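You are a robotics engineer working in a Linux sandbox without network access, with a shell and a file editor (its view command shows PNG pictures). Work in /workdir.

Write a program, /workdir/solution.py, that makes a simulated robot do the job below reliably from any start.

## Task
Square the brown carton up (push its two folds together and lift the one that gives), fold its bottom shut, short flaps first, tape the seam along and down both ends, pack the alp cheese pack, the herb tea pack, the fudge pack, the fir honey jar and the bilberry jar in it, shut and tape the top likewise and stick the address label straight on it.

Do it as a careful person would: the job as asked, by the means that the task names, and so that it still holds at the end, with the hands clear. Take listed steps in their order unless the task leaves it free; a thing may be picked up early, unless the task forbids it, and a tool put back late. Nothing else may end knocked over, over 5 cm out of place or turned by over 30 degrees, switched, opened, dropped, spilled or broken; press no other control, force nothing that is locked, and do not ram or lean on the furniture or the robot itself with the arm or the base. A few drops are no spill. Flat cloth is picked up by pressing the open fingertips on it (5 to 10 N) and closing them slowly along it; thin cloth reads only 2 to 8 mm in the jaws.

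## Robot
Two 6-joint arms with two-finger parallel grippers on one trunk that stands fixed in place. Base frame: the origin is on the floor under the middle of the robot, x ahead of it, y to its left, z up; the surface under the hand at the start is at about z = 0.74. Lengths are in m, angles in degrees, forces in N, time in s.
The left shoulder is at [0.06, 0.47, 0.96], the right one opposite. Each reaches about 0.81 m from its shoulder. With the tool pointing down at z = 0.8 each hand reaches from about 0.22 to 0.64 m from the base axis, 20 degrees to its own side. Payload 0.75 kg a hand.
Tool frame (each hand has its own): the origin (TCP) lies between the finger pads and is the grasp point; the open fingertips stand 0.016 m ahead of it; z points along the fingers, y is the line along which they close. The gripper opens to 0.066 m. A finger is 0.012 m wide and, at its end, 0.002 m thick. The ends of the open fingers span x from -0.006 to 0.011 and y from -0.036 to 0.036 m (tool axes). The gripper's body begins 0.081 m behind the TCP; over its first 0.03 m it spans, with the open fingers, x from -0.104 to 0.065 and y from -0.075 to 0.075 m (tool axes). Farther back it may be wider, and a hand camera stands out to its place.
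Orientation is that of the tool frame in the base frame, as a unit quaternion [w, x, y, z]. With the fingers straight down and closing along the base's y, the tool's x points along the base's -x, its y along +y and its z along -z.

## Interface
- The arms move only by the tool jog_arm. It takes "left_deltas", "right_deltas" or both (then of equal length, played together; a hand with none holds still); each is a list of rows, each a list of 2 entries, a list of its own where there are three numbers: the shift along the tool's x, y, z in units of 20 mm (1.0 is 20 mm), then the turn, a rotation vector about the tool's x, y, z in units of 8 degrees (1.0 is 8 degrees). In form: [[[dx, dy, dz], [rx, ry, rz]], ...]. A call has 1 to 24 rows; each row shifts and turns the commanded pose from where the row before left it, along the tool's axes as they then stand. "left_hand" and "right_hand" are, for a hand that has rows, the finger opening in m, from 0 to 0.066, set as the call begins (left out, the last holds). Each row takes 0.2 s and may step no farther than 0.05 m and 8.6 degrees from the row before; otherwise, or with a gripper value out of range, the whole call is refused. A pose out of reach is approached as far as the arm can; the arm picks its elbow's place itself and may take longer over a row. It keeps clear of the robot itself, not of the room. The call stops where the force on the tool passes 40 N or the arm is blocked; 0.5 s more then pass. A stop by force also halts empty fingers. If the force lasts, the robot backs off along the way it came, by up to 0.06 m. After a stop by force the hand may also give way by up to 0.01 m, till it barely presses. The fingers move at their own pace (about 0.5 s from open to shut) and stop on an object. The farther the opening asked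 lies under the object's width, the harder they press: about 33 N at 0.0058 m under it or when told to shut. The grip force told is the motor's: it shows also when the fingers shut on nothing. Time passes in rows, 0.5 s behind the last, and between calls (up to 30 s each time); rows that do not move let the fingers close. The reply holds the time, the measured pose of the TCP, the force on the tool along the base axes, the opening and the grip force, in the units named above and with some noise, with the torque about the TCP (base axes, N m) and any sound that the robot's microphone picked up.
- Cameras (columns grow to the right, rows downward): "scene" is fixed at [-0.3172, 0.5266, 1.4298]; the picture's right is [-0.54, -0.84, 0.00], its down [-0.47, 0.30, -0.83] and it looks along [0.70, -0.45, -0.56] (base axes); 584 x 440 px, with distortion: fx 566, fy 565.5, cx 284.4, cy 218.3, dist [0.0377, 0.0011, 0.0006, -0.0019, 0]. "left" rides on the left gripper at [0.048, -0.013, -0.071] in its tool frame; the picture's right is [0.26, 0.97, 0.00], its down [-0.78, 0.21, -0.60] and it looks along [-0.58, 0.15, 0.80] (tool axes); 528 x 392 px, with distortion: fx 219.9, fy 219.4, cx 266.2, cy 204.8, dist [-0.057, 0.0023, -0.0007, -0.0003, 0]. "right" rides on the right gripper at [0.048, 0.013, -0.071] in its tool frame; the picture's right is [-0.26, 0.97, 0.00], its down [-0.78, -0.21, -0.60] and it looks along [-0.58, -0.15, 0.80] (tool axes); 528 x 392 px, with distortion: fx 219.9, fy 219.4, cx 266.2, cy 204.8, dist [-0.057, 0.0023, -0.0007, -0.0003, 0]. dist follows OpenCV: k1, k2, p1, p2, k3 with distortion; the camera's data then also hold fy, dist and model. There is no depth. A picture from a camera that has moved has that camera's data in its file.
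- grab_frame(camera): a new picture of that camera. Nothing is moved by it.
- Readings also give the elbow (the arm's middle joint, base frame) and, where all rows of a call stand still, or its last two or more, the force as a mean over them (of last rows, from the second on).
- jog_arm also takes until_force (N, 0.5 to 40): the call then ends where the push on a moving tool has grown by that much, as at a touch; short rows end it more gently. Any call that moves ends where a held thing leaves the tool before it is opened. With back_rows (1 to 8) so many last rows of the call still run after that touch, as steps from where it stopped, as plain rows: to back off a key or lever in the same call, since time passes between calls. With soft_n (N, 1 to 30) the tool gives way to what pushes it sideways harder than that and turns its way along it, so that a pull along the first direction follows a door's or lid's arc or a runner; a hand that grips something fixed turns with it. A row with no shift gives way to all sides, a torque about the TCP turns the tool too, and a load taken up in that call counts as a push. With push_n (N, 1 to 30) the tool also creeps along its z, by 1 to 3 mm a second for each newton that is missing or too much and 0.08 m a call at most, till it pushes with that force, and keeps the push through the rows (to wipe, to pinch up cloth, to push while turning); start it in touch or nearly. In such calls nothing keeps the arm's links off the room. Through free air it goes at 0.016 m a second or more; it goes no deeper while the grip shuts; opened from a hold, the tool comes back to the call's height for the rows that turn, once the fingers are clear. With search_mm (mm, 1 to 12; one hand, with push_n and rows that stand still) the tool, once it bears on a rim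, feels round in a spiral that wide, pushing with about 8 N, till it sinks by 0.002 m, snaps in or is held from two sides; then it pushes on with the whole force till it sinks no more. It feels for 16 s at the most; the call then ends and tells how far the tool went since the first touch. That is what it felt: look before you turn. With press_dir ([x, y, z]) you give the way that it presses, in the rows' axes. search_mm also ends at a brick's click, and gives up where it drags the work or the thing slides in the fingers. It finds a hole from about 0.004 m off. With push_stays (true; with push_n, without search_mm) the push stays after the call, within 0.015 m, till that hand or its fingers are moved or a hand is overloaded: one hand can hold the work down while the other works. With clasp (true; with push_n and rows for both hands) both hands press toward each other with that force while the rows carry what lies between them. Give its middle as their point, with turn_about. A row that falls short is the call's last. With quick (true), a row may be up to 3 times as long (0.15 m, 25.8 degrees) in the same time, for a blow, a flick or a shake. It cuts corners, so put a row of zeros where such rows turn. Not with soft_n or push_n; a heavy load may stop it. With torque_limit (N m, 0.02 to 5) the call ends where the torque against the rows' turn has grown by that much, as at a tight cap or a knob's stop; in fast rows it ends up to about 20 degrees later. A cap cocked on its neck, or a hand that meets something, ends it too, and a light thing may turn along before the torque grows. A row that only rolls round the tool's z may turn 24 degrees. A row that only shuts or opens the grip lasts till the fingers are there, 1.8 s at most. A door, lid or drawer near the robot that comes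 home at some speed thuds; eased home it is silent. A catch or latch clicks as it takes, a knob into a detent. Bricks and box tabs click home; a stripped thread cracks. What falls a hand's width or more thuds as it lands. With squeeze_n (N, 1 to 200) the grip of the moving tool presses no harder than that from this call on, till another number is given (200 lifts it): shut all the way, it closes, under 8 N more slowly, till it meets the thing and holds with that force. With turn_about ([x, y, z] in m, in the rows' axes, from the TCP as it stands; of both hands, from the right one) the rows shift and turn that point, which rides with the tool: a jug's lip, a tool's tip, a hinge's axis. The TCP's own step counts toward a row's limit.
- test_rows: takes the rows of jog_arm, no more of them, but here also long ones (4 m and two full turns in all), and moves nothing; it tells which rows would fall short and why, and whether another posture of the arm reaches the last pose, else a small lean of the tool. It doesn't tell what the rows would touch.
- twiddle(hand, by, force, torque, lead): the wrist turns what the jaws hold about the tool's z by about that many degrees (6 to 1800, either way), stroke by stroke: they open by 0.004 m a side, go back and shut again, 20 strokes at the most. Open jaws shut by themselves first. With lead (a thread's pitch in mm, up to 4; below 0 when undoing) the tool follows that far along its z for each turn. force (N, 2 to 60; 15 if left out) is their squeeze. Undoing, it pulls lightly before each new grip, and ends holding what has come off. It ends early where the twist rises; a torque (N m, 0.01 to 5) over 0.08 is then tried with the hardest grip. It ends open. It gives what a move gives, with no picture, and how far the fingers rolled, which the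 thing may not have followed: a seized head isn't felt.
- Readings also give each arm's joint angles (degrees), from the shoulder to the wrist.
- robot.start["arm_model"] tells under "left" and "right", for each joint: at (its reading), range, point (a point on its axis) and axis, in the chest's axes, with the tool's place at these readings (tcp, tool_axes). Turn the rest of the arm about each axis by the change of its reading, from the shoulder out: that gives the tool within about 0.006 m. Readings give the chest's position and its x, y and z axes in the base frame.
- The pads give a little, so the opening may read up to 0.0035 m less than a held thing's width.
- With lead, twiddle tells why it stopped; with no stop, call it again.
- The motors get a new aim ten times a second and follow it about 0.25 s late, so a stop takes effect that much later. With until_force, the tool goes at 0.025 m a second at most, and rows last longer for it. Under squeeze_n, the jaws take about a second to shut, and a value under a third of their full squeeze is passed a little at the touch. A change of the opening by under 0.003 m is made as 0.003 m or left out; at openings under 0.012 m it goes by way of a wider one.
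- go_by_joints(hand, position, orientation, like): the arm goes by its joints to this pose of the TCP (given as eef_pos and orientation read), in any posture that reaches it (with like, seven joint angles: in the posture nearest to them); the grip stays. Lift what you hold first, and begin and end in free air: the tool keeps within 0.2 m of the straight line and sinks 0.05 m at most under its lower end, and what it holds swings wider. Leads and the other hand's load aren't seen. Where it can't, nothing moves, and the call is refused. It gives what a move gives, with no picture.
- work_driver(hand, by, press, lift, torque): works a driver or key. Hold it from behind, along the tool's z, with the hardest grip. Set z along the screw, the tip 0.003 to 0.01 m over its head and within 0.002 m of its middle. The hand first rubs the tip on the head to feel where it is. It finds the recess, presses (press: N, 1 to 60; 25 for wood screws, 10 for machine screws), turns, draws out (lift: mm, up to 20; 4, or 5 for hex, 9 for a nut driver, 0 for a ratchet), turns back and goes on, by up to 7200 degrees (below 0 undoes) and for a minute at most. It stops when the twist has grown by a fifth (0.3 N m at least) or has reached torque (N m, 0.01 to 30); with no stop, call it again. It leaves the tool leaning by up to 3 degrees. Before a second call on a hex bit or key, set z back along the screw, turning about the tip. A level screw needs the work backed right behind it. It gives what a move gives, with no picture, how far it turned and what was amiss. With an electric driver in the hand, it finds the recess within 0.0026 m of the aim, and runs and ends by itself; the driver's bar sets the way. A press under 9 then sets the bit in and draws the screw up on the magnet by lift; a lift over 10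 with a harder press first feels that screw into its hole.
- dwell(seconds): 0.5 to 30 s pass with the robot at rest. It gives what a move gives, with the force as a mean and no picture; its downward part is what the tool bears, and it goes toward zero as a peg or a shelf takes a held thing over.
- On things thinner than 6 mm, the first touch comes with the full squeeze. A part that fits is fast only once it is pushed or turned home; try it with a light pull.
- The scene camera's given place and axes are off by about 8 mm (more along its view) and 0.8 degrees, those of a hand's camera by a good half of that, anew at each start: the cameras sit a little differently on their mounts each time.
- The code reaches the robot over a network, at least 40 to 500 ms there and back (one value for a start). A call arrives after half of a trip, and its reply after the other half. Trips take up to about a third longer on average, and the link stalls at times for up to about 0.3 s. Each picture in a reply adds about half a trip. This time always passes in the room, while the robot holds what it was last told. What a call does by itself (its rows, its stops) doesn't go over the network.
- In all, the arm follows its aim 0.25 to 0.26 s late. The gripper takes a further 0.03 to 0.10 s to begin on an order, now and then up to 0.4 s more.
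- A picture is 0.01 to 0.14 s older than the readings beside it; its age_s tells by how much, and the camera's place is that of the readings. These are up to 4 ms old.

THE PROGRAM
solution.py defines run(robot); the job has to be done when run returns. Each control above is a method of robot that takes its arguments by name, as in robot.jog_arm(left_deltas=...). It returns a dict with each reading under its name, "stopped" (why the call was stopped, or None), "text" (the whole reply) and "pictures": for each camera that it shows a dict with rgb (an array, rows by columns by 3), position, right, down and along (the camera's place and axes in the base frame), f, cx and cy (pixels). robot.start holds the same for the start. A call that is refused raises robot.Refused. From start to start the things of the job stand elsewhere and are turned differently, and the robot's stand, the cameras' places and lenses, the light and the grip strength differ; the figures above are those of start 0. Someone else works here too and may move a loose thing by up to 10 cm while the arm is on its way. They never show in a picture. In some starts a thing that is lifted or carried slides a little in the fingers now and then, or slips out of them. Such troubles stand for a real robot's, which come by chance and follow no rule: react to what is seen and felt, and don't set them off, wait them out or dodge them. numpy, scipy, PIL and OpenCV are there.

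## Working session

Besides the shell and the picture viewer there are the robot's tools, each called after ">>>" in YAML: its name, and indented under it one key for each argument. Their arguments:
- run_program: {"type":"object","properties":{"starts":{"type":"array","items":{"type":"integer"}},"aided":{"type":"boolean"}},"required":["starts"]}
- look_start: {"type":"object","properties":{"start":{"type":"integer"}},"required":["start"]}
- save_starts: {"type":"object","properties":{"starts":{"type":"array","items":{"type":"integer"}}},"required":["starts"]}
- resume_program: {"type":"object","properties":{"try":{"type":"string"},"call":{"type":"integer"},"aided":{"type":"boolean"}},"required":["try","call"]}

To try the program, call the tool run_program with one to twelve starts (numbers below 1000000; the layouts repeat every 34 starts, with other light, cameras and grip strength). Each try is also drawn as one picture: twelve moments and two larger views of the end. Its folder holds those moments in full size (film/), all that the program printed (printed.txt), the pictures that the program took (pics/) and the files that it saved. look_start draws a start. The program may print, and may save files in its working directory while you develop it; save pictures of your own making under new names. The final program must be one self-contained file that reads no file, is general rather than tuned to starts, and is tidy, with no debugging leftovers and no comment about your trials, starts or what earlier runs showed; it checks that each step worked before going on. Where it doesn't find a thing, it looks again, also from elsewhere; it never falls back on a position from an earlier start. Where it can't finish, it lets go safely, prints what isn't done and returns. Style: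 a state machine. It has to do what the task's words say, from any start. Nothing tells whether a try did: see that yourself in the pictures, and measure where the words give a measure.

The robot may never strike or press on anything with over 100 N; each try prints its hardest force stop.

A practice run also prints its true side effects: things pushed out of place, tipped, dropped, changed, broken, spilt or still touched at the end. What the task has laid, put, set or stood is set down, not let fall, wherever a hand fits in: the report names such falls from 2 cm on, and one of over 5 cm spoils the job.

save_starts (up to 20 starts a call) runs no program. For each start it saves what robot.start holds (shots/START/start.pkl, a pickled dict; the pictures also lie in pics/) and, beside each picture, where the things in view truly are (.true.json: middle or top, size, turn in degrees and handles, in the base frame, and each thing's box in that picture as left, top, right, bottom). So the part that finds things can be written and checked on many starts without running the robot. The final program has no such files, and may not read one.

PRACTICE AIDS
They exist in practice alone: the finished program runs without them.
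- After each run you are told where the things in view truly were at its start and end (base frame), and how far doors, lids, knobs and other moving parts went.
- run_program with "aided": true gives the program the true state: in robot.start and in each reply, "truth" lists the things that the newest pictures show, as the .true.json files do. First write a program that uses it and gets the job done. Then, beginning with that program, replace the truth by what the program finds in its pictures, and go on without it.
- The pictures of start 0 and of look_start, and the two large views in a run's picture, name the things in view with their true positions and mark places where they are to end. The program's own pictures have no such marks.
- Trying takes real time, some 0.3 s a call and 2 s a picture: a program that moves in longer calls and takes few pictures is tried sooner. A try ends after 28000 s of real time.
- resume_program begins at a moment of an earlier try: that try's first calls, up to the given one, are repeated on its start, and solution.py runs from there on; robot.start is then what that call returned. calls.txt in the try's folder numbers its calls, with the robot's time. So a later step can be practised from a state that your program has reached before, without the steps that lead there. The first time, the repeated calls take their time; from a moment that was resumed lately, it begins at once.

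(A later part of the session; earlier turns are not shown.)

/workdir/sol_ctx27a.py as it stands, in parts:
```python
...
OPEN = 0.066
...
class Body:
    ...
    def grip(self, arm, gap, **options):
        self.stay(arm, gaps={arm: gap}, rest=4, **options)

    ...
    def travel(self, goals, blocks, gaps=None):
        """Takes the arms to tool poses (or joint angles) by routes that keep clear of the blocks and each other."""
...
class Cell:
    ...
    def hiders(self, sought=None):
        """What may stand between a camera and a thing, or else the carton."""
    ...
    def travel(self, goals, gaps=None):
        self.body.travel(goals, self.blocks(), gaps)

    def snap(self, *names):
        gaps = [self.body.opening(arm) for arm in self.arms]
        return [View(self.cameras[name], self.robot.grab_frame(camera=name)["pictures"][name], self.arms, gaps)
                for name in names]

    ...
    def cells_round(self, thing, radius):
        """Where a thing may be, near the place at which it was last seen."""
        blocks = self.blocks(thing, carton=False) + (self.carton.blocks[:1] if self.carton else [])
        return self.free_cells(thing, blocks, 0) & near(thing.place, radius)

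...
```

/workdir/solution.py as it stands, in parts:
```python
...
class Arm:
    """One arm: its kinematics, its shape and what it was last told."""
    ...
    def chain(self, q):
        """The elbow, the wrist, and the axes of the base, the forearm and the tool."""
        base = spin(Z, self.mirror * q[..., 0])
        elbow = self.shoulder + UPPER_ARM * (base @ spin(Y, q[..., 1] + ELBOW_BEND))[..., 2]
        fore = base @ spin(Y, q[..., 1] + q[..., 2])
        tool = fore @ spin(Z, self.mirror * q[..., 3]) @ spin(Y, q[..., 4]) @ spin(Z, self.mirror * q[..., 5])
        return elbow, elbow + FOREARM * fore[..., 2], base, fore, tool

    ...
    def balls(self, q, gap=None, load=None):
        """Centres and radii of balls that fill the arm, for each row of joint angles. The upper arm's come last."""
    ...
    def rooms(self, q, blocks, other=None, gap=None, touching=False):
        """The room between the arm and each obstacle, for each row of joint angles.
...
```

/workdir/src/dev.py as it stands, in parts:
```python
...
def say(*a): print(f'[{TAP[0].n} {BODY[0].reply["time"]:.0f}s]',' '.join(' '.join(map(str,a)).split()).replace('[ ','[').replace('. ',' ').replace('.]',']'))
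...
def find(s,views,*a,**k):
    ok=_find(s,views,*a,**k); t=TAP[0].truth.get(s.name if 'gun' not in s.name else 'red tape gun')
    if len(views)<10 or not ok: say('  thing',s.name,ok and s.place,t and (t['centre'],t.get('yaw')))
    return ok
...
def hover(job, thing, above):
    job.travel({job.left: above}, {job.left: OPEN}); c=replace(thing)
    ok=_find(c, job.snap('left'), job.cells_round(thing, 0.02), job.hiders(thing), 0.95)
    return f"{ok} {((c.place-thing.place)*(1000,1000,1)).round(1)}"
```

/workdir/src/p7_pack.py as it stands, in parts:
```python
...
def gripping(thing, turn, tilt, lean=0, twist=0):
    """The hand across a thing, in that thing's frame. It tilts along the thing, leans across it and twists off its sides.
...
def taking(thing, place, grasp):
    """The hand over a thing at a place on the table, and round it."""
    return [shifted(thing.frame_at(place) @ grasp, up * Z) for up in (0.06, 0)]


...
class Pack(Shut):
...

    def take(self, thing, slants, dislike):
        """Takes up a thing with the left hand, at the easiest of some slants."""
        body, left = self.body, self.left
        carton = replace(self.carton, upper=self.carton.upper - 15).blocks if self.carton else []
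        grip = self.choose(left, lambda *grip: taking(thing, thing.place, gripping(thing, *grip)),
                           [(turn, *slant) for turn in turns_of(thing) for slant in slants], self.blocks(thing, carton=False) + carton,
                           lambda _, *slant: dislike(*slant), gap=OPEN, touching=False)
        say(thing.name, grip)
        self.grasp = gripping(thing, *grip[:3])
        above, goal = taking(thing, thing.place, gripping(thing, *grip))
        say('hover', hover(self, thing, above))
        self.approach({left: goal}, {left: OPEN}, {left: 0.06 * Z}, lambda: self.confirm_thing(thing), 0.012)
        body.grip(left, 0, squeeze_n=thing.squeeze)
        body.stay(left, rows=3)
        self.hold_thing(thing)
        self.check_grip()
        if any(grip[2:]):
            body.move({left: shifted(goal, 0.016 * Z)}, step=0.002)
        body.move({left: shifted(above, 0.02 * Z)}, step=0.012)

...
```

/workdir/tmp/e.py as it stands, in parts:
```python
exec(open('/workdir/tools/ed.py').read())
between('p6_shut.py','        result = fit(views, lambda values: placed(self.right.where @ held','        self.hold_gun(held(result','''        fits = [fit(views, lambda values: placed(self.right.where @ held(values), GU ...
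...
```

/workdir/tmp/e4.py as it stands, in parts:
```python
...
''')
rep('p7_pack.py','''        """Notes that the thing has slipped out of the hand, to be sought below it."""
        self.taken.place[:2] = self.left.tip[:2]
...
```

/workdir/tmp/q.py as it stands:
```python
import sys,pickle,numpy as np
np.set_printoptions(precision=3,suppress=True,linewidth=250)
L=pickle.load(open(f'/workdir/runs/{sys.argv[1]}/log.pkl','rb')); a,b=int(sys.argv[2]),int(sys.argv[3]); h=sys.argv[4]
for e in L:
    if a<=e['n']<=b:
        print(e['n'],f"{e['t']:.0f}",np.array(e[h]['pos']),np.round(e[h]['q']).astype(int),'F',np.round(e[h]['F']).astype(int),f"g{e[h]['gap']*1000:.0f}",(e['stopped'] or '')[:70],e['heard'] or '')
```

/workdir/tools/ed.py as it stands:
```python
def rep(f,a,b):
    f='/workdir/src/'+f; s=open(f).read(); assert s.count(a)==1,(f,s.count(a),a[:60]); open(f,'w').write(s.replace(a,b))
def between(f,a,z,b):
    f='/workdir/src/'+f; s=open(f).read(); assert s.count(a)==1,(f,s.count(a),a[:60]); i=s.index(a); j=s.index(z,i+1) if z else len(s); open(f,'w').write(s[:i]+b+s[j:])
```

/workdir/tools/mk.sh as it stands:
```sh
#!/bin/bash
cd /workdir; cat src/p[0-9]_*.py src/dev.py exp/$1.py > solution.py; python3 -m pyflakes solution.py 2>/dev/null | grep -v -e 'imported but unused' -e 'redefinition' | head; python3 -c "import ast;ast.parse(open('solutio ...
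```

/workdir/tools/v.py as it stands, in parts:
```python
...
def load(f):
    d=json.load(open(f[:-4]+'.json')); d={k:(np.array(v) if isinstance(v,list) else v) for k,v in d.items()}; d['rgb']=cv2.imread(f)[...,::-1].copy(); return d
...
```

>>> run_program:
  starts: [220,186,118,16,50,84]
  aided: true

```text
start 220: the program ran to its end; ended at 124 s after 61 calls; force stops 0; side effects: none; picture: runs/112_start220/film.png
truly, at the start (base frame, m): brown carton middle [0.432, -0.001, 0.742], turned -81.0 degrees; alp cheese pack middle [0.408, 0.295, 0.761], turned 88.0 degrees; brown carton inside top [0.383, -0.008, 0.828], turned -81.0 degrees; herb tea pack middle [0.509, 0.207, 0.762], turned -87.0 degrees; fudge pack middle [0.621, 0.192, 0.756], turned -109.0 degrees; fir honey jar middle [0.603, 0.349, 0.764], turned -4.0 degrees; bilberry jar middle [0.418, 0.435, 0.764], turned -85.0 degrees; address label middle [0.554, -0.518, 0.815], turned -96.0 degrees; brown carton front bottom flap middle [0.335, -0.016, 0.742], turned to 0.0 degrees (shut 90.0, open 0.0); brown carton left bottom flap middle [0.333, 0.019, 0.749], turned to 0.0 degrees (shut 90.0, open 0.0); brown carton back bottom flap middle [0.361, -0.184, 0.752], turned to 0.0 degrees (shut 90.0, open 0.0); brown carton left wall middle [0.427, 0.034, 0.749], turned to 2.0 degrees (shut 90.0, open 0.0); brown carton right bottom flap middle [0.371, -0.218, 0.745], turned to -0.0 degrees (shut 90.0, open 0.0); brown carton back wall middle [0.459, -0.168, 0.752], turned to 178.0 degrees (shut 90.0, open 0.0); brown carton left top flap middle [0.52, 0.049, 0.749], turned to 0.0 degrees (shut 90.0, open 0.0); brown carton right wall middle [0.465, -0.203, 0.745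], turned to 2.0 degrees (shut 90.0, open 0.0)
truly, at the end (base frame, m): brown carton middle [0.432, -0.001, 0.742], turned -81.0 degrees; alp cheese pack middle [0.408, 0.295, 0.761], turned 88.0 degrees; brown carton inside top [0.383, -0.008, 0.828], turned -81.0 degrees; herb tea pack middle [0.509, 0.207, 0.762], turned -87.0 degrees; fudge pack middle [0.548, 0.514, 0.756], turned 179.0 degrees; fir honey jar middle [0.603, 0.349, 0.764], turned -4.0 degrees; bilberry jar middle [0.418, 0.435, 0.764], turned -85.0 degrees; address label middle [0.554, -0.518, 0.815], turned -96.0 degrees; red tape gun middle [0.595, -0.347, 0.769], turned -2.0 degrees; label feeder middle [0.579, -0.521, 0.777], turned -96.0 degrees; brown carton right wall middle [0.465, -0.203, 0.745], turned to 2.0 degrees (shut 90.0, open 0.0); brown carton right bottom flap middle [0.371, -0.218, 0.745], turned to -0.0 degrees (shut 90.0, open 0.0); brown carton back wall middle [0.459, -0.168, 0.752], turned to 178.0 degrees (shut 90.0, open 0.0); brown carton right top flap middle [0.558, -0.188, 0.745], turned to -0.0 degrees (shut 90.0, open 0.0); brown carton back bottom flap middle [0.361, -0.184, 0.752], turned to 0.0 degrees (shut 90.0, open 0.0); brown carton back top flap middle [0.557, -0.153, 0.752], turned to 0.0 degrees (shut 90.0, open 0.0)
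truly, parts that move: brown carton front bottom flap turns from 90 (shut) to 0 (open) degrees: 0 at the start, 0 to 0 on the way, 0 at the end; brown carton left bottom flap turns from 90 (shut) to 0 (open) degrees: 0 at the start, 0 to 0 on the way, 0 at the end; brown carton back bottom flap turns from 90 (shut) to 0 (open) degrees: 0 at the start, 0 to 0 on the way, 0 at the end; brown carton left wall turns from 90 (shut) to 0 (open) degrees: 2 at the start, 2 to 2 on the way, 2 at the end; brown carton right bottom flap turns from 90 (shut) to 0 (open) degrees: -0 at the start, -0 to -0 on the way, -0 at the end; brown carton back wall turns from 90 (shut) to 0 (open) degrees: 178 at the start, 178 to 178 on the way, 178 at the end; brown carton left top flap turns from 90 (shut) to 0 (open) degrees: 0 at the start, 0 to 0 on the way, 0 at the end; brown carton right wall turns from 90 (shut) to 0 (open) degrees: 2 at the start, 2 to 2 on the way, 2 at the end

start 186: the program ran to its end; ended at 98 s after 59 calls; force stops 0; side effects: none; picture: runs/112_start186/film.png
truly, at the start (base frame, m): brown carton middle [0.432, -0.001, 0.742], turned -81.0 degrees; alp cheese pack middle [0.408, 0.295, 0.761], turned 88.0 degrees; brown carton inside top [0.383, -0.008, 0.828], turned -81.0 degrees; herb tea pack middle [0.509, 0.207, 0.762], turned -87.0 degrees; fudge pack middle [0.621, 0.192, 0.756], turned -109.0 degrees; fir honey jar middle [0.603, 0.349, 0.764], turned -4.0 degrees; bilberry jar middle [0.418, 0.435, 0.764], turned -85.0 degrees; address label middle [0.554, -0.518, 0.815], turned -96.0 degrees; brown carton front bottom flap middle [0.335, -0.016, 0.742], turned to 0.0 degrees (shut 90.0, open 0.0); brown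 carton left bottom flap middle [0.333, 0.019, 0.749], turned to 0.0 degrees (shut 90.0, open 0.0); brown carton back bottom flap middle [0.361, -0.184, 0.752], turned to 0.0 degrees (shut 90.0, open 0.0); brown carton right bottom flap middle [0.371, -0.218, 0.745], turned to -0.0 degrees (shut 90.0, open 0.0); brown carton left wall middle [0.427, 0.034, 0.749], turned to 2.0 degrees (shut 90.0, open 0.0); brown carton back wall middle [0.459, -0.168, 0.752], turned to 178.0 degrees (shut 90.0, open 0.0); brown carton left top flap middle [0.52, 0.049, 0.749], turned to 0.0 degrees (shut 90.0, open 0.0); brown carton right wall middle [0.465, -0.203, 0.745], turned to 2.0 degrees (shut 90.0, open 0.0)
truly, at the end (base frame, m): brown carton middle [0.432, -0.001, 0.742], turned -81.0 degrees; alp cheese pack middle [0.408, 0.295, 0.761], turned 88.0 degrees; brown carton inside top [0.383, -0.008, 0.828], turned -81.0 degrees; herb tea pack middle [0.509, 0.207, 0.762], turned -87.0 degrees; fudge pack middle [0.552, 0.515, 0.756], turned 179.0 degrees; fir honey jar middle [0.603, 0.349, 0.764], turned -4.0 degrees; bilberry jar middle [0.418, 0.435, 0.764], turned -85.0 degrees; address label middle [0.554, -0.518, 0.815], turned -96.0 degrees; red tape gun middle [0.595, -0.347, 0.769], turned -2.0 degrees; label feeder middle [0.579, -0.521, 0.777], turned -96.0 degrees; brown carton right wall middle [0.465, -0.203, 0.745], turned to 2.0 degrees (shut 90.0, open 0.0); brown carton right bottom flap middle [0.371, -0.218, 0.745], turned to -0.0 degrees (shut 90.0, open 0.0); brown carton back wall middle [0.459, -0.168, 0.752], turned to 178.0 degrees (shut 90.0, open 0.0); brown carton right top flap middle [0.558, -0.188, 0.745], turned to -0.0 degrees (shut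 90.0, open 0.0); brown carton back bottom flap middle [0.361, -0.184, 0.752], turned to 0.0 degrees (shut 90.0, open 0.0); brown carton back top flap middle [0.557, -0.153, 0.752], turned to 0.0 degrees (shut 90.0, open 0.0)
truly, parts that move: brown carton front bottom flap turns from 90 (shut) to 0 (open) degrees: 0 at the start, 0 to 0 on the way, 0 at the end; brown carton left bottom flap turns from 90 (shut) to 0 (open) degrees: 0 at the start, 0 to 0 on the way, 0 at the end; brown carton back bottom flap turns from 90 (shut) to 0 (open) degrees: 0 at the start, 0 to 0 on the way, 0 at the end; brown carton right bottom flap turns from 90 (shut) to 0 (open) degrees: -0 at the start, -0 to -0 on the way, -0 at the end; brown carton left wall turns from 90 (shut) to 0 (open) degrees: 2 at the start, 2 to 2 on the way, 2 at the end; brown carton back wall turns from 90 (shut) to 0 (open) degrees: 178 at the start, 178 to 178 on the way, 178 at the end; brown carton left top flap turns from 90 (shut) to 0 (open) degrees: 0 at the start, 0 to 0 on the way, 0 at the end; brown carton right wall turns from 90 (shut) to 0 (open) degrees: 2 at the start, 2 to 2 on the way, 2 at the end

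start 118: the program ran to its end; ended at 102 s after 59 calls; force stops 0; side effects: none; picture: runs/112_start118/film.png
truly, at the start (base frame, m): brown carton middle [0.432, -0.001, 0.742], turned -81.0 degrees; alp cheese pack middle [0.408, 0.295, 0.761], turned 88.0 degrees; brown carton inside top [0.383, -0.008, 0.828], turned -81.0 degrees; herb tea pack middle [0.509, 0.207, 0.762], turned -87.0 degrees; fudge pack middle [0.621, 0.192, 0.756], turned -109.0 degrees; fir honey jar middle [0.603, 0.349, 0.764], turned -4.0 degrees; bilberry jar middle [0.418, 0.435, 0.764], turned -85.0 degrees; address label middle [0.554, -0.518, 0.815], turned -96.0 degrees; brown carton back bottom flap middle [0.361, -0.184, 0.752], turned to 0.0 degrees (shut 90.0, open 0.0); brown carton front bottom flap middle [0.335, -0.016, 0.742], turned to 0.0 degrees (shut 90.0, open 0.0); brown carton left bottom flap middle [0.333, 0.019, 0.749], turned to 0.0 degrees (shut 90.0, open 0.0); brown carton right bottom flap middle [0.371, -0.218, 0.745], turned to -0.0 degrees (shut 90.0, open 0.0); brown carton back wall middle [0.459, -0.168, 0.752], turned to 178.0 degrees (shut 90.0, open 0.0); brown carton left wall middle [0.427, 0.034, 0.749], turned to 2.0 degrees (shut 90.0, open 0.0); brown carton right wall middle [0.465, -0.203, 0.745], turned to 2.0 degrees (shut 90.0, open 0.0); brown carton back top flap middle [0.557, -0.153, 0.752], turned to 0.0 degrees (shut 90.0, open 0.0)
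truly, at the end (base frame, m): brown carton middle [0.432, -0.001, 0.742], turned -81.0 degrees; alp cheese pack middle [0.408, 0.295, 0.761], turned 88.0 degrees; brown carton inside top [0.383, -0.008, 0.828], turned -81.0 degrees; herb tea pack middle [0.509, 0.207, 0.762], turned -87.0 degrees; fudge pack middle [0.551, 0.516, 0.756], turned 177.0 degrees; fir honey jar middle [0.603, 0.349, 0.764], turned -4.0 degrees; bilberry jar middle [0.418, 0.435, 0.764], turned -85.0 degrees; address label middle [0.554, -0.518, 0.815], turned -96.0 degrees; red tape gun middle [0.595, -0.347, 0.769], turned -2.0 degrees; label feeder middle [0.579, -0.521, 0.777], turned -96.0 degrees; brown carton right wall middle [0.465, -0.203, 0.745], turned to 2.0 degrees (shut 90.0, open 0.0); brown carton right bottom flap middle [0.371, -0.218, 0.745], turned to -0.0 degrees (shut 90.0, open 0.0); brown carton back wall middle [0.459, -0.168, 0.752], turned to 178.0 degrees (shut 90.0, open 0.0); brown carton right top flap middle [0.558, -0.188, 0.745], turned to -0.0 degrees (shut 90.0, open 0.0); brown carton back bottom flap middle [0.361, -0.184, 0.752], turned to 0.0 degrees (shut 90.0, open 0.0); brown carton back top flap middle [0.557, -0.153, 0.752], turned to 0.0 degrees (shut 90.0, open 0.0)
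truly, parts that move: brown carton back bottom flap turns from 90 (shut) to 0 (open) degrees: 0 at the start, 0 to 0 on the way, 0 at the end; brown carton front bottom flap turns from 90 (shut) to 0 (open) degrees: 0 at the start, 0 to 0 on the way, 0 at the end; brown carton left bottom flap turns from 90 (shut) to 0 (open) degrees: 0 at the start, 0 to 0 on the way, 0 at the end; brown carton right bottom flap turns from 90 (shut) to 0 (open) degrees: -0 at the start, -0 to -0 on the way, -0 at the end; brown carton back wall turns from 90 (shut) to 0 (open) degrees: 178 at the start, 178 to 178 on the way, 178 at the end; brown carton left wall turns from 90 (shut) to 0 (open) degrees: 2 at the start, 2 to 2 on the way, 2 at the end; brown carton right wall turns from 90 (shut) to 0 (open) degrees: 2 at the start, 2 to 2 on the way, 2 at the end; brown carton back top flap turns from 90 (shut) to 0 (open) degrees: 0 at the start, 0 to 0 on the way, 0 at the end

start 16: the program ran to its end; ended at 96 s after 59 calls; force stops 0; side effects: none; picture: runs/112_start16/film.png
truly, at the start (base frame, m): brown carton middle [0.432, -0.001, 0.742], turned -81.0 degrees; alp cheese pack middle [0.408, 0.294, 0.761], turned 88.0 degrees; brown carton inside top [0.383, -0.009, 0.828], turned -81.0 degrees; herb tea pack middle [0.509, 0.207, 0.762], turned -87.0 degrees; fudge pack middle [0.621, 0.192, 0.756], turned -109.0 degrees; fir honey jar middle [0.603, 0.349, 0.764], turned -4.0 degrees; bilberry jar middle [0.419, 0.435, 0.764], turned -85.0 degrees; address label middle [0.553, -0.518, 0.815], turned -96.0 degrees; brown carton front bottom flap middle [0.335, -0.016, 0.742], turned to 0.0 degrees (shut 90.0, open 0.0); brown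 carton left bottom flap middle [0.333, 0.019, 0.749], turned to 0.0 degrees (shut 90.0, open 0.0); brown carton back bottom flap middle [0.361, -0.184, 0.752], turned to 0.0 degrees (shut 90.0, open 0.0); brown carton right bottom flap middle [0.371, -0.218, 0.745], turned to -0.0 degrees (shut 90.0, open 0.0); brown carton left wall middle [0.427, 0.034, 0.749], turned to 2.0 degrees (shut 90.0, open 0.0); brown carton back wall middle [0.459, -0.169, 0.752], turned to 178.0 degrees (shut 90.0, open 0.0); brown carton right wall middle [0.465, -0.203, 0.745], turned to 2.0 degrees (shut 90.0, open 0.0); brown carton left top flap middle [0.52, 0.049, 0.749], turned to 0.0 degrees (shut 90.0, open 0.0)
truly, at the end (base frame, m): brown carton middle [0.432, -0.001, 0.742], turned -81.0 degrees; alp cheese pack middle [0.408, 0.294, 0.761], turned 88.0 degrees; brown carton inside top [0.383, -0.009, 0.828], turned -81.0 degrees; herb tea pack middle [0.509, 0.207, 0.762], turned -87.0 degrees; fudge pack middle [0.552, 0.516, 0.756], turned 177.0 degrees; fir honey jar middle [0.603, 0.349, 0.764], turned -4.0 degrees; bilberry jar middle [0.419, 0.435, 0.764], turned -85.0 degrees; address label middle [0.553, -0.518, 0.815], turned -96.0 degrees; red tape gun middle [0.595, -0.348, 0.769], turned -2.0 degrees; label feeder middle [0.579, -0.521, 0.777], turned -96.0 degrees; brown carton right wall middle [0.465, -0.203, 0.745], turned to 2.0 degrees (shut 90.0, open 0.0); brown carton right bottom flap middle [0.371, -0.218, 0.745], turned to -0.0 degrees (shut 90.0, open 0.0); brown carton back wall middle [0.459, -0.169, 0.752], turned to 178.0 degrees (shut 90.0, open 0.0); brown carton right top flap middle [0.558, -0.188, 0.745], turned to -0.0 degrees (shut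 90.0, open 0.0); brown carton back bottom flap middle [0.361, -0.184, 0.752], turned to 0.0 degrees (shut 90.0, open 0.0); brown carton back top flap middle [0.557, -0.153, 0.752], turned to 0.0 degrees (shut 90.0, open 0.0)
truly, parts that move: brown carton front bottom flap turns from 90 (shut) to 0 (open) degrees: 0 at the start, 0 to 0 on the way, 0 at the end; brown carton left bottom flap turns from 90 (shut) to 0 (open) degrees: 0 at the start, 0 to 0 on the way, 0 at the end; brown carton back bottom flap turns from 90 (shut) to 0 (open) degrees: 0 at the start, 0 to 0 on the way, 0 at the end; brown carton right bottom flap turns from 90 (shut) to 0 (open) degrees: -0 at the start, -0 to -0 on the way, -0 at the end; brown carton left wall turns from 90 (shut) to 0 (open) degrees: 2 at the start, 2 to 2 on the way, 2 at the end; brown carton back wall turns from 90 (shut) to 0 (open) degrees: 178 at the start, 178 to 178 on the way, 178 at the end; brown carton right wall turns from 90 (shut) to 0 (open) degrees: 2 at the start, 2 to 2 on the way, 2 at the end; brown carton left top flap turns from 90 (shut) to 0 (open) degrees: 0 at the start, 0 to 0 on the way, 0 at the end

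start 50: the program ran to its end; ended at 95 s after 59 calls; force stops 0; side effects: none; picture: runs/112_start50/film.png
truly, at the start (base frame, m): brown carton middle [0.432, -0.001, 0.742], turned -81.0 degrees; alp cheese pack middle [0.408, 0.294, 0.761], turned 88.0 degrees; brown carton inside top [0.383, -0.009, 0.828], turned -81.0 degrees; herb tea pack middle [0.509, 0.207, 0.762], turned -87.0 degrees; fudge pack middle [0.621, 0.192, 0.756], turned -109.0 degrees; fir honey jar middle [0.603, 0.349, 0.764], turned -4.0 degrees; bilberry jar middle [0.419, 0.435, 0.764], turned -85.0 degrees; address label middle [0.553, -0.518, 0.815], turned -96.0 degrees; brown carton front bottom flap middle [0.335, -0.016, 0.742], turned to 0.0 degrees (shut 90.0, open 0.0); brown carton back bottom flap middle [0.361, -0.184, 0.752], turned to 0.0 degrees (shut 90.0, open 0.0); brown carton left bottom flap middle [0.333, 0.019, 0.749], turned to 0.0 degrees (shut 90.0, open 0.0); brown carton back wall middle [0.459, -0.169, 0.752], turned to 178.0 degrees (shut 90.0, open 0.0); brown carton left wall middle [0.427, 0.034, 0.749], turned to 2.0 degrees (shut 90.0, open 0.0); brown carton front top flap middle [0.53, 0.015, 0.742], turned to 0.0 degrees (shut 90.0, open 0.0); brown carton back top flap middle [0.557, -0.153, 0.752], turned to 0.0 degrees (shut 90.0, open 0.0); brown carton left top flap middle [0.52, 0.049, 0.749], turned to 0.0 degrees (shut 90.0, open 0.0)
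truly, at the end (base frame, m): brown carton middle [0.432, -0.001, 0.742], turned -81.0 degrees; alp cheese pack middle [0.408, 0.294, 0.761], turned 88.0 degrees; brown carton inside top [0.383, -0.009, 0.828], turned -81.0 degrees; herb tea pack middle [0.509, 0.207, 0.762], turned -87.0 degrees; fudge pack middle [0.551, 0.517, 0.756], turned 178.0 degrees; fir honey jar middle [0.603, 0.349, 0.764], turned -4.0 degrees; bilberry jar middle [0.419, 0.435, 0.764], turned -85.0 degrees; address label middle [0.553, -0.518, 0.815], turned -96.0 degrees; red tape gun middle [0.595, -0.348, 0.769], turned -2.0 degrees; label feeder middle [0.579, -0.521, 0.777], turned -96.0 degrees; brown carton right wall middle [0.465, -0.203, 0.745], turned to 2.0 degrees (shut 90.0, open 0.0); brown carton right bottom flap middle [0.371, -0.218, 0.745], turned to -0.0 degrees (shut 90.0, open 0.0); brown carton back wall middle [0.459, -0.169, 0.752], turned to 178.0 degrees (shut 90.0, open 0.0); brown carton right top flap middle [0.558, -0.188, 0.745], turned to -0.0 degrees (shut 90.0, open 0.0); brown carton back bottom flap middle [0.361, -0.184, 0.752], turned to 0.0 degrees (shut 90.0, open 0.0); brown carton back top flap middle [0.557, -0.153, 0.752], turned to 0.0 degrees (shut 90.0, open 0.0)
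truly, parts that move: brown carton front bottom flap turns from 90 (shut) to 0 (open) degrees: 0 at the start, 0 to 0 on the way, 0 at the end; brown carton back bottom flap turns from 90 (shut) to 0 (open) degrees: 0 at the start, 0 to 0 on the way, 0 at the end; brown carton left bottom flap turns from 90 (shut) to 0 (open) degrees: 0 at the start, 0 to 0 on the way, 0 at the end; brown carton back wall turns from 90 (shut) to 0 (open) degrees: 178 at the start, 178 to 178 on the way, 178 at the end; brown carton left wall turns from 90 (shut) to 0 (open) degrees: 2 at the start, 2 to 2 on the way, 2 at the end; brown carton front top flap turns from 90 (shut) to 0 (open) degrees: 0 at the start, 0 to 0 on the way, 0 at the end; brown carton back top flap turns from 90 (shut) to 0 (open) degrees: 0 at the start, 0 to 0 on the way, 0 at the end; brown carton left top flap turns from 90 (shut) to 0 (open) degrees: 0 at the start, 0 to 0 on the way, 0 at the end

start 84: the program ran to its end; ended at 106 s after 60 calls; force stops 0; side effects: none; picture: runs/112_start84/film.png
truly, at the start (base frame, m): brown carton middle [0.432, -0.001, 0.742], turned -81.0 degrees; alp cheese pack middle [0.408, 0.294, 0.761], turned 88.0 degrees; brown carton inside top [0.383, -0.009, 0.828], turned -81.0 degrees; herb tea pack middle [0.509, 0.207, 0.762], turned -87.0 degrees; fudge pack middle [0.621, 0.192, 0.756], turned -109.0 degrees; fir honey jar middle [0.603, 0.349, 0.764], turned -4.0 degrees; bilberry jar middle [0.419, 0.435, 0.764], turned -85.0 degrees; address label middle [0.553, -0.518, 0.815], turned -96.0 degrees; brown carton front bottom flap middle [0.335, -0.016, 0.742], turned to 0.0 degrees (shut 90.0, open 0.0); brown carton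 left bottom flap middle [0.333, 0.019, 0.749], turned to 0.0 degrees (shut 90.0, open 0.0); brown carton left wall middle [0.427, 0.034, 0.749], turned to 2.0 degrees (shut 90.0, open 0.0); brown carton back bottom flap middle [0.361, -0.184, 0.752], turned to 0.0 degrees (shut 90.0, open 0.0); brown carton back wall middle [0.459, -0.169, 0.752], turned to 178.0 degrees (shut 90.0, open 0.0); brown carton right bottom flap middle [0.371, -0.218, 0.745], turned to -0.0 degrees (shut 90.0, open 0.0); brown carton right wall middle [0.465, -0.203, 0.745], turned to 2.0 degrees (shut 90.0, open 0.0); brown carton left top flap middle [0.52, 0.049, 0.749], turned to 0.0 degrees (shut 90.0, open 0.0)
truly, at the end (base frame, m): brown carton middle [0.432, -0.001, 0.742], turned -81.0 degrees; alp cheese pack middle [0.408, 0.294, 0.761], turned 88.0 degrees; herb tea pack middle [0.509, 0.207, 0.762], turned -87.0 degrees; fudge pack middle [0.557, 0.52, 0.756], turned -180.0 degrees; fir honey jar middle [0.603, 0.349, 0.764], turned -4.0 degrees; bilberry jar middle [0.419, 0.435, 0.764], turned -85.0 degrees; address label middle [0.553, -0.518, 0.815], turned -96.0 degrees; red tape gun middle [0.595, -0.348, 0.769], turned -2.0 degrees; label feeder middle [0.579, -0.521, 0.777], turned -96.0 degrees; brown carton right wall middle [0.465, -0.203, 0.745], turned to 2.0 degrees (shut 90.0, open 0.0); brown carton right bottom flap middle [0.371, -0.218, 0.745], turned to -0.0 degrees (shut 90.0, open 0.0); brown carton back wall middle [0.459, -0.169, 0.752], turned to 178.0 degrees (shut 90.0, open 0.0); brown carton right top flap middle [0.558, -0.188, 0.745], turned to -0.0 degrees (shut 90.0, open 0.0); brown carton back bottom flap middle [0.361, -0.184, 0.752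], turned to 0.0 degrees (shut 90.0, open 0.0); brown carton back top flap middle [0.557, -0.153, 0.752], turned to 0.0 degrees (shut 90.0, open 0.0)
truly, parts that move: brown carton front bottom flap turns from 90 (shut) to 0 (open) degrees: 0 at the start, 0 to 0 on the way, 0 at the end; brown carton left bottom flap turns from 90 (shut) to 0 (open) degrees: 0 at the start, 0 to 0 on the way, 0 at the end; brown carton left wall turns from 90 (shut) to 0 (open) degrees: 2 at the start, 2 to 2 on the way, 2 at the end; brown carton back bottom flap turns from 90 (shut) to 0 (open) degrees: 0 at the start, 0 to 0 on the way, 0 at the end; brown carton back wall turns from 90 (shut) to 0 (open) degrees: 178 at the start, 178 to 178 on the way, 178 at the end; brown carton right bottom flap turns from 90 (shut) to 0 (open) degrees: -0 at the start, -0 to -0 on the way, -0 at the end; brown carton right wall turns from 90 (shut) to 0 (open) degrees: 2 at the start, 2 to 2 on the way, 2 at the end; brown carton left top flap turns from 90 (shut) to 0 (open) degrees: 0 at the start, 0 to 0 on the way, 0 at the end
```

```bash
cd /workdir; grep -hE "fudge|hover|While" runs/112_*/printed.txt | grep -v confirm | cut -c1-130; python3 tmp/q.py 112_start220 50 61 left
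```

```text
[42 71s] thing fudge pack [0.62 0.193 71.181] ([0.621, 0.192, 0.756], -109.0)
[42 71s] fudge pack (0, 18, -8, 12)
[44 76s] hover True [-2.6 1.2 0.1]
[53 89s] aside fudge pack [0.54 0.52 0 ] 0.0
[42 66s] thing fudge pack [0.619 0.192 71.04 ] ([0.621, 0.192, 0.756], -109.0)
[42 66s] fudge pack (0, 18, -8, 12)
[44 70s] hover True [-2.5 2.2 0.1]
[53 84s] aside fudge pack [0.54 0.52 0 ] 0.0
[42 69s] thing fudge pack [0.619 0.193 71.046] ([0.621, 0.192, 0.756], -109.0)
[42 69s] fudge pack (0, 18, -8, 12)
[44 73s] hover True [-2.2 1.9 0.2]
[53 86s] aside fudge pack [0.54 0.52 0 ] 0.0
[42 84s] thing fudge pack [0.622 0.193 70.944] ([0.621, 0.192, 0.756], -109.0)
[42 84s] fudge pack (0, 18, -8, 12)
[44 90s] hover True [-1.7 2.4 0.3]
[55 110s] aside fudge pack [0.54 0.52 0 ] 0.0
[42 66s] thing fudge pack [0.621 0.192 70.952] ([0.621, 0.192, 0.756], -109.0)
[42 66s] fudge pack (0, 18, -8, 12)
[44 71s] hover True [-3.2 2.2 -0 ]
[53 83s] aside fudge pack [0.54 0.52 0 ] 0.0
[44 79s] thing fudge pack [0.621 0.192 71.15 ] ([0.621, 0.192, 0.756], -109.0)
[44 79s] fudge pack (0, 18, -8, 12)
[46 83s] hover True [-2.7 0.8 0.1]
[55 96s] aside fudge pack [0.54 0.52 0 ] 0.0
50 97 [0.624 0.185 0.828] [ 23  57   0  43  14  65 103] F [-2  2 -1] g66  
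51 99 [0.623 0.186 0.767] [ 23  62   0  45  15  59 101] F [-8  3  0] g66  
52 102 [0.623 0.186 0.765] [ 23  62   0  45  16  58 100] F [0 1 2] g50  
53 104 [0.623 0.186 0.765] [ 23  62   0  45  16  58 100] F [-1  0  4] g50  
54 107 [0.621 0.188 0.776] [ 23  61   0  45  15  60 101] F [ 0  1 -3] g49  
55 110 [0.624 0.185 0.844] [ 23  56   0  42  14  67 103] F [-1  0 -3] g49  
56 114 [0.547 0.515 0.822] [-7 49  0 61  4 88 -6] F [ 8  0 -3] g49  
57 115 [0.555 0.521 0.83 ] [-7 49  0 59  3 88 -6] F [-5 -1 -2] g49  
58 117 [0.546 0.518 0.821] [-7 49  0 61  3 88 -6] F [0 0 1] g49  
59 120 [0.545 0.518 0.763] [-7 54  0 62  3 81 -6] F [1 0 4] g49  
60 122 [0.545 0.517 0.762] [-7 54  0 62  3 80 -6] F [3 0 1] g66  
61 123 [0.547 0.517 0.813] [-7 50  0 60  3 88 -6] F [ 0  0 -2] g66  
```

```bash
cd /workdir; python3 - <<'E'
exec(open('/workdir/tools/ed.py').read())
rep('p7_pack.py','''        self.grasp = gripping(thing, *grip[:3])
        above, goal = taking(thing, thing.place, gripping(thing, *grip))
        say('hover', hover(self, thing, above))
''','''        self.grasp, askew = gripping(thing, *grip[:3]), any(grip[2:])
        if askew:
            self.sight_thing(thing, taking(thing, thing.place, gripping(thing, *grip))[0])
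        above, goal = taking(thing, thing.place, gripping(thing, *grip))
''')
rep('p7_pack.py','''        if any(grip[2:]):
            body.move''','''        if askew:
            body.move''')
rep('p7_pack.py','''    def take(self, thing, slants, dislike):
        """Takes up a thing with the left hand, at the easiest of some slants."""
''','''    def sight_thing(self, thing, hand):
        """Measures a thing's place once more, from the posture in which it is about to be taken."""
        self.travel({self.left: hand}, {self.left: OPEN})
        seen = replace(thing)
        if seen.find(self.snap("left"), self.cells_round(thing, 0.02), self.hiders(thing), 0.95):
            thing.place[:2] += np.clip(seen.place - thing.place, -0.005, 0.005)[:2]

    def take(self, thing, slants, dislike):
        """Takes up a thing with the left hand, at the easiest of some slants. One taken askew gets time to turn in the jaws."""
''')
E
ls -d runs/{095,09[6-9],10[0-5],110,111}_* | wc -l; grep -hE "^While|^Giving" runs/{095,09[6-9],10[0-3],105,110,111}_*/printed.txt | sed -E 's/row [0-9]+/row N/; s/[0-9]+ N/N N/; s/\(the readings.*//; s/; the commanded.*//; s/the (alp cheese pack|herb tea pack|fudge pack|fir honey jar|bilberry jar)/X/' | sort | uniq -c | sort -rn | cut -c1-170 | head -50; grep -l "stand it on end: a pose" runs/{09,10,11}*/printed.txt
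```

```text
103
     19 While trying to take up the goods: X has been moved.
      6 While trying to put the tape gun back: no clear route.
      6 While trying to bring the goods within easy reach: the arm stopped: stopped in row N (left hand): the held thing left the tool
      5 While trying to take up the goods: the left arm has no way to get there.
      5 While trying to stand it on end: a pose was out of reach.
      4 While trying to take up the tape gun: the tape gun was not found.
      4 While trying to stick the label on: a pose was out of reach.
      4 While trying to stand it on end: the left arm has no way to get there.
      4 While trying to square the carton up: the right arm has no way to get there.
      4 While trying to square the carton up: the left arm has no way to get there.
      4 While trying to peel the label off: the address label was not found.
      4 While trying to fold the long flaps: the arm stopped: stopped in row N (right hand): the force on the tool passed its limit at N N 
      3 While trying to tape the seam: the arm stopped: stopped in row N (right hand): the arm was blocked
      3 While trying to take up the tape gun: the arm stopped: stopped in row N (right hand): the arm was blocked
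      3 While trying to take up the goods: the arm stopped: stopped in row N (left hand): the held thing left the tool
      3 While trying to check the tape: forced.
      3 While trying to bring the goods within easy reach: the left arm has no way to get there.
      2 While trying to tape the seam: the carton has got out of the tape gun's reach.
      2 While trying to take up the tape gun: the arm stopped: stopped in row N (right hand): the held thing left the tool
      2 While trying to take up the tape gun: the arm stopped: stopped in row N (right hand): the force on the tool passed its limit at N N 
      2 While trying to take up the goods: X is not in the hand.
      2 While trying to square the carton up: the folds do not give.
      2 While trying to square the carton up: the arm stopped: stopped in row N (left hand): the force on the tool passed its limit at N N 
      2 While trying to square the carton up: a finger slipped off its fold.
      2 While trying to put the tape gun back: the arm stopped: stopped in row N (right hand): the held thing left the tool
      2 While trying to put the tape gun back: the arm stopped: stopped in row N (right hand): the force on the tool passed its limit at N N 
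      2 While trying to peel the label off: a pose was out of reach.
      2 While trying to fold the long flaps: the long flaps don't stay down.
      2 While trying to check the tape: there is not enough tape on the seam.
      2 While trying to check the tape: there is not enough tape on the far end.
      2 Giving up at the carton's bottom, with 0 of 5 goods packed. Not done: square the carton up, and all that follows it.
      2 Giving up at the carton's bottom, with 0 of 5 goods packed. Not done: put the tape gun back, and all that follows it.
      1 While trying to square the carton up: a finger came down on the carton.
      1 While trying to pack the goods: the arm stopped: stopped in row N (left hand): the held thing left the tool
      1 While trying to open its top: the carton has been moved.
      1 While trying to make its walls stay square: the walls have sunk back.
      1 While trying to make its walls stay square: the right arm has no way to get there.
      1 While trying to bring the goods within easy reach: X is not in the hand.
      1 While trying to bring the goods within easy reach: X has been moved.
      1 Giving up at the carton's top, with 5 of 5 goods packed. Not done: take up the tape gun, and all that follows it.
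      1 Giving up at the carton's top, with 5 of 5 goods packed. Not done: peel the label off, and all that follows it.
      1 Giving up at the carton's top, with 2 of 5 goods packed. Not done: take up the goods, and all that follows it.
      1 Giving up at the carton's top, with 0 of 5 goods packed. Not done: take up the goods, and all that follows it.
      1 Giving up at the carton's bottom, with 0 of 5 goods packed. Not done: stand it on end, and all that follows it.
runs/095_start114/printed.txt
runs/098_start144/printed.txt
runs/111_start216/printed.txt
runs/111_start220/printed.txt
```

```bash
cd /workdir; grep -n "def " src/p5_setup.py; sed -n '/def carry_carton/,$p' src/p5_setup.py
```

```text
22:def left_fold(flat, shear):
27:def left_at_fold(flat, shear, fold, along, lean, swing, roll):
34:def right_at_fold(flat, shear, fold, along, swing, late_swing, roll, lean):
41:def fold_ways(flat, lean=15, late_swings=(0,)):
46:    def way(hand, stages):
56:def carrying(frames, slant, roll):
62:def grip_dislike(slant, _):
67:def standing_up(start, goal, early=0):
77:def squared(flat):
83:def outline(low, high, frame):
90:def flat_outline(place):
94:def room(points, blocks):
98:def effort(move):
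103:def crowding(outlines, blocks):
108:def gun_room(gun):
113:def gun_grip(place, roll=180):
118:def gun_in_hand(droop=GUN_DROOP, shift=(0, 0, 0)):
123:def roller_at(along, up, tilt):
128:def wrist_flex(tilt):
133:def footprints(frames):
146:    def squaring_cost(self, arm, place, blocks):
150:    def squaring_place(self, *movable):
158:        def standing_cost(place):
177:    def gun_place(self, hindrance=lambda gun: 0):
199:    def hindrance(self, place):
205:        def cost(gun):
213:    def in_reach(self, gun):
218:    def cramped(self, gun):
224:    def homes(self):
232:    def find_gun(self):
241:    def shift_gun(self, place):
248:    def take_gun(self, roll):
256:    def holds_gun(self):
259:    def leave_gun(self):
264:    def drag_flat(self, place):
270:            def way(along, across, roll):
290:    def make_room(self):
313:    def square(self):
330:        def hands(shear, out=0.0, up=(0, 0)):
334:        def squeeze(force, shear=0):
338:        def edge_in(out, up, force):
348:        def touch(higher):
365:        def gives(higher, hardest):
380:        def stands_alone(press):
417:    def bend_walls(self, hand, start, extreme, hold):
425:    def true_up(self):
439:            def hand(shear, *option):
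451:    def taping_costs(self, frames):
464:    def standing_costs(self, frames):
469:    def work_places(self):
478:    def work_place(self):
486:    def carry_carton(self, *courses):
509:    def stand_up(self):
516:    def find_fallen(self):
    def carry_carton(self, *courses):
        """Takes the carton by its flap at +y, leads it through the frames of the first course that is easy, and sets it down."""
        body, left = self.body, self.left
        self.travel({self.right: RESTING})
        course, *grip = self.choose(left, lambda course, *grip: carrying(courses[course], *grip),
                                    [(course, *grip) for course in range(len(courses)) for grip in FLAP_GRIPS],
                                    self.blocks(carton=False), lambda course, *grip: 0.6 * course + grip_dislike(*grip),
                                    gap=0.04, other=self.right.balls(RESTING))
        frames, poses = courses[course], carrying(courses[course], *grip)
        say('carry', course, grip)
        self.approach({left: poses[1]}, {left: 0.04}, {left: (poses[0] - poses[1])[:3, 3]}, self.confirm_carton)
        body.grip(left, 0, squeeze_n=200)
        if not 0.0005 < body.opening(left) < 0.006:
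            raise Trouble("the flap is not in the hand")
        try:
            body.move({left: poses[2:4]}, step=0.015, turn=4, rest=0, push={left: 1.5 * Z})
            body.move({left: poses[4:-1]}, step=0.015, turn=4, rest=3)
        finally:
            self.carton.frame = frames[np.argmin(np.linalg.norm(np.array(poses[1:])[:, :3, 3] - left.where[:3, 3], axis=1))]
        body.move({left: shifted(poses[-1], 0.003 * Z)}, step=0.006, rest=2, push={left: 0 * Z})
        body.grip(left, 0.03)
        body.move({left: shifted(left.target @ pose(-0.06 * Z), 0.02 * Z)}, step=0.015)

    def stand_up(self):
        """Takes the lying carton by its uppermost bottom flap and stands it on its other end."""
        goal = self.work_place()
        self.carry_carton(*(standing_up(self.carton.frame, goal, early) for early in (0, 10, 20)))
        self.carton = Carton(goal, self.carton.shear)
        self.inspect(0.025)

    def find_fallen(self):
        """After a mishap, finds out how the carton has come to rest, and names the state to go on with."""
        centre, seam = self.carton.frame[:2, 3], 130 + wrap(azimuth(self.carton.frame[:3, 0]) - 130, 180)
        guesses = [("true_up", Carton(lying((*centre, self.flat[2] + turn), 90))) for turn in (0, 60)]
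        guesses += [("fold_short_flaps", Carton(on_table(*centre, yaw) @ pose(STANDING * Z))) for yaw in (seam, 140)]
        state, self.carton = self.likeliest(guesses)
        if state == "true_up":
            self.flat = flat_of(self.carton)
        return state
```

```bash
cd /workdir; sed -n 50,76p src/p5_setup.py; sed -n 451,485p src/p5_setup.py; grep -n -B8 -A14 "stand it on end: a pose" runs/098_start144/printed.txt | cut -c1-260; grep -h "REACH" runs/{09[6-9],10*,110}_*/printed.txt | cut -c1-330 | tail -8
```

```text
    return [(way(left_at_fold, [(2, FOLD + 0.008)] + stages[:-2]),
             list(itertools.product((0, -0.025, 0.025), (35, 26, 18), (0, -20, 20), ROLLS)), 0),
            (way(right_at_fold, [(0, FOLD - 0.008)] + stages),
             list(itertools.product((0, -0.018, 0.018), (0, -15, 15, -28), late_swings, ROLLS, [lean])), OPEN)]


def carrying(frames, slant, roll):
    """The left hand before the carton's flap at +y, then on it as the carton goes through some frames."""
    grip = pose((0, HALF_WIDTH, HINGES[1] + 0.072), spin(Y, slant) @ axes_from(-Z, Y) @ spin(Z, roll))
    return [frames[0] @ grip @ pose(-0.05 * Z)] + [frame @ grip for frame in frames]


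def grip_dislike(slant, _):
    """Slanted far, the gripper's body nudges the flap next to the one it takes."""
    return abs(slant) / 100 + 1.2 * (abs(slant) > 50)


def standing_up(start, goal, early=0):
    """The frames through which the lying carton is turned onto its end. Some of its turn about the upright may come early."""
    yaw, turn = azimuth(-start[:3, 2]), azimuth(-goal[:3, 1]) - azimuth(-start[:3, 2])
    stages = [(0, 0, 0, 0), (15, 0.1, 0, 0.01), (28, 0.2, 0.07, 0.02), (40, 0.3, 0.15, 0.03), (53, 0.42, 0.3, 0.04),
              (65, 0.55, 0.45, 0.05), (85, 0.8, 0.8, 0.045), (90, 1, 1, 0.035), (90, 1, 1, 0)]
    return [pose((*(start[:2, 3] + moved * (goal - start)[:2, 3]), TABLE + lift + STANDING * sin(pitch) + SIDE * cos(pitch)),
                 spin(Z, yaw + turned * turn + (1 - turned) * early * (pitch > 0)) @ spin(Y, pitch) @ LYING)
            for pitch, moved, turned, lift in stages]


    def taping_costs(self, frames):
        """How hard it is for the right arm to tape a carton in each of some frames."""
        stages = [(-WALL - 0.04, -0.02, 0), (-WALL, -LEG, -3), (0, 0.012, 15), (0.152, 0.012, 58), (WALL, -0.012, 63),
                  (WALL, -LEG, 63), (WALL + 0.04, -0.01, 40), (WALL + 0.02, 0.05, 25)]
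        guns = np.array(frames)[:, None] @ np.array([shifted(roller_at(*stage), -2 * wrist_flex(stage[2]) * Y) for stage in stages])
        grips = [gun_in_hand(GUN_DROOP + more) for more in (-4, 4)] if self.held is None else [self.held]
        hands = guns[:, int(self.held is not None):, None] @ np.linalg.inv(grips)
        margins = self.right.joints(hands.reshape(-1, 4, 4))[1].reshape(len(guns), -1).min(1)
        balls = GUN_BALLS[:, :3] @ np.swapaxes(guns[..., :3, :3], -1, -2) + guns[..., None, :3, 3]
        clear = np.min([(block.distance(balls) - GUN_BALLS[:, 3]).min((1, 2))
                        for block in self.blocks(self.gun, carton=False) + ROBOT_BLOCKS], 0)
        return np.maximum(1 - margins / 10, 0) ** 2 + np.maximum(1 - clear / 0.015, 0) ** 2

    def standing_costs(self, frames):
        """How bad some frames are for the carton to stand in, the tape gun's place apart."""
        return (crowding(footprints(frames), self.blocks(self.gun, carton=False))
                + np.maximum((self.edge + 0.09 - np.array(frames)[:, 0, 3]) / 0.025, 0) ** 2)

    def work_places(self):
        """Frames in which the carton stands near the middle and is easy to tape, and how much worse each is than the best."""
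        wanted, height = (TOP_PLACE, SITTING) if self.upright else (BOTTOM_PLACE, STANDING)
        places = vec(*itertools.product(np.arange(33, 44) / 100, np.arange(-10, 9) / 100, (140, 145, 150, 155, 158, 161)))
        frames = pose(np.c_[places[:, :2], np.full(len(places), TABLE + height)], spin(Z, places[:, 2]))
        costs = self.taping_costs(frames) + self.standing_costs(frames) + np.linalg.norm((places - wanted) * (6, 4, 0.015), axis=1)
        costs -= costs.min()
        return frames[costs < 3], costs[costs < 3]

    def work_place(self):
        """The frame in which the carton is to be worked on. It leaves room to take the tape gun and to put it back."""
        frames, costs = self.work_places()
        outlines = footprints(frames)
        if self.upright:
            costs += np.min([cost + crowding(outlines, gun_room(gun)) for gun, cost in self.homes()], 0).clip(0, 1.5)
        return frames[np.argmin(costs + crowding(outlines, gun_room(self.gun)))]

25-[136 234s] press 6 [-2 -4.2 10.5]
26-[137 236s] press 9 [-1.2 -3.6 14.9]
27-[142 255s] true_up
28-[146 258s] box [0.407 -0.038 0.828] az 88 sh 91 [-0 -0 -0 -0] sup 0.94 | true [0.413 -0.038 0.829] az 88 up 0.00 bW89 lW91 rW91
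29-[146 258s] box [0.407 -0.038 0.828] az 88 sh 91 [-1 -0 -0 -1] sup 0.94 | true [0.413 -0.038 0.829] az 88 up 0.00 bW89 lW91 rW91
30-[146 258s] stand_up
31-[147 262s] carry 0 [-30, 0]
32-      REACH 149 left hand out of reach, approached as far as the arm can: row 6 (row 6: the arm would meet the robot's body; short by 0.007 m and 1.0 degrees)
33:While trying to stand it on end: a pose was out of reach.
34-[149 270s] TROUBLE [('stand_up', 1907), ('carry_carton', 1891), ('approach', 1419)]
35-[153 275s] find_fallen
36-[157 279s] box [0.407 -0.04 0.828] az 88 sh 91 [0 0 -0 1] sup 0.90 | true [0.413 -0.038 0.829] az 88 up 0.00 bW89 lW91 rW91
37-[157 279s] box [0.418 -0.022 0.828] az 5 sh 85 [-0 1 1 0] sup 0.37 | true [0.413 -0.038 0.829] az 88 up 0.00 bW89 lW91 rW91
38-[157 279s] box [0.375 -0.039 0.882] az 74 sh 91 [2 0 -2 2] sup 0.26 | true [0.413 -0.038 0.829] az 88 up 0.00 bW89 lW91 rW91
39-[157 279s] box [0.388 -0.07 0.882] az 178 sh 91 [4 2 2 0] sup 0.48 | true [0.413 -0.038 0.829] az 88 up 0.00 bW89 lW91 rW91
40-[157 279s] true_up
41-[161 285s] box [0.407 -0.04 0.828] az 88 sh 91 [-0 0 -0 0] sup 0.89 | true [0.413 -0.038 0.829] az 88 up 0.00 bW89 lW91 rW91
42-[161 285s] box [0.407 -0.04 0.828] az 88 sh 91 [-0 -0 -0 0] sup 0.88 | true [0.413 -0.038 0.829] az 88 up 0.00 bW89 lW91 rW91
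43-[161 285s] stand_up
44-[162 289s] carry 0 [-48, 0]
45-[166 293s] confirm carton [0.001 -0.001] 0.79 205
46-[180 322s] box [0.342 -0.049 0.882] az 155 sh 89 [1 1 0 0] sup 0.89 | true [0.349 -0.048 0.882] az 155 up -1.00 bW91 lW89 rW89
47-[180 322s] fold_short_flaps
      REACH 772 right hand out of reach, approached as far as the arm can: row 3 (row 3: the arm would meet the robot's body; short by 0.005 m and 0.0 degrees)
      REACH 784 right hand out of reach, approached as far as the arm can: row 4 (row 4: the arm would meet the robot's body; short by 0.012 m and 0.0 degrees)
      REACH 149 left hand out of reach, approached as far as the arm can: row 6 (row 6: the arm would meet the robot's body; short by 0.007 m and 1.0 degrees)
      REACH 808 right hand out of reach, approached as far as the arm can: row 9 (row 9: the arm would meet the robot's body; short by 0.005 m and 0.0 degrees)
      REACH 686 right hand out of reach, approached as far as the arm can: row 7 (row 7: the arm would meet the robot's body; short by 0.005 m and 0.0 degrees)
```

```bash
cd /workdir; bash tools/mk.sh g >/dev/null; python3 - <<'E'
import glob,pickle,re
exec(open('/workdir/solution.py').read())
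seen=0
for f in sorted(glob.glob('/workdir/runs/*/log.pkl')):
    if int(f.split('/')[-2][:3])<70: continue
    try: L=pickle.load(open(f,'rb'))
    except Exception as e: continue
    for e in L:
        t=e.get('text') or ''
        if "robot's body" in t:
            h='left' if 'left hand out' in t else 'right'; a=Arm(h); q=np.delete(np.array(e[h]['q']),2)
            el,wr,_,_,ax=a.chain(q); o='right' if h=='left' else 'left'; b=Arm(o); qo=np.delete(np.array(e[o]['q']),2)
            r=a.rooms(q[None],[],b.balls(qo,e[o]['gap']),e[h]['gap'])[:,0]
            print(f.split('/')[-2],e['n'],h,q.round().astype(int),'tcp',np.round(e[h]['pos'],2),'wr',wr.round(2),'el',el.round(2),'rooms',(r*1000).round().astype(int),re.search(r'short by [0-9.]+',t).group(0)[9:])
E
```

```text
077_start12 119 left [  97   38  107 -106   77   56] tcp [ 0.19 -0.02  0.91] wr [0.01 0.07 0.91] el [0.03 0.24 1.16] rooms [  2 118  92 213 294] 0.013
077_start12 133 left [  92   33  118 -120   72   66] tcp [ 0.21 -0.01  0.91] wr [0.05 0.11 0.92] el [0.05 0.26 1.18] rooms [  4 157  94 199 329] 0.003
096_start129 772 right [ 44   7 155 -55  63  71] tcp [ 0.25 -0.49  0.85] wr [ 0.2  -0.34  0.97] el [ 0.13 -0.4   1.25] rooms [ 22 395  85  -2 393] 0.005
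096_start129 784 right [ 44   7 154 -55  63  71] tcp [ 0.25 -0.49  0.85] wr [ 0.2  -0.34  0.96] el [ 0.13 -0.4   1.25] rooms [ 22 395  84  -1 425] 0.012
098_start144 149 left [  89   35  115 -121   71   64] tcp [ 0.23 -0.02  0.91] wr [0.07 0.1  0.91] el [0.06 0.25 1.17] rooms [  3 173  93 203 319] 0.007
098_start144 808 right [  76   20  141 -135   55 -105] tcp [ 0.27 -0.11  0.87] wr [ 0.12 -0.22  0.94] el [ 0.1  -0.32  1.22] rooms [ -2 271  87 120  80] 0.005
103_start183 686 right [  77   21  137 -134   52 -104] tcp [ 0.26 -0.08  0.86] wr [ 0.12 -0.2   0.94] el [ 0.1  -0.31  1.22] rooms [ -5 261  85 137  81] 0.005
```

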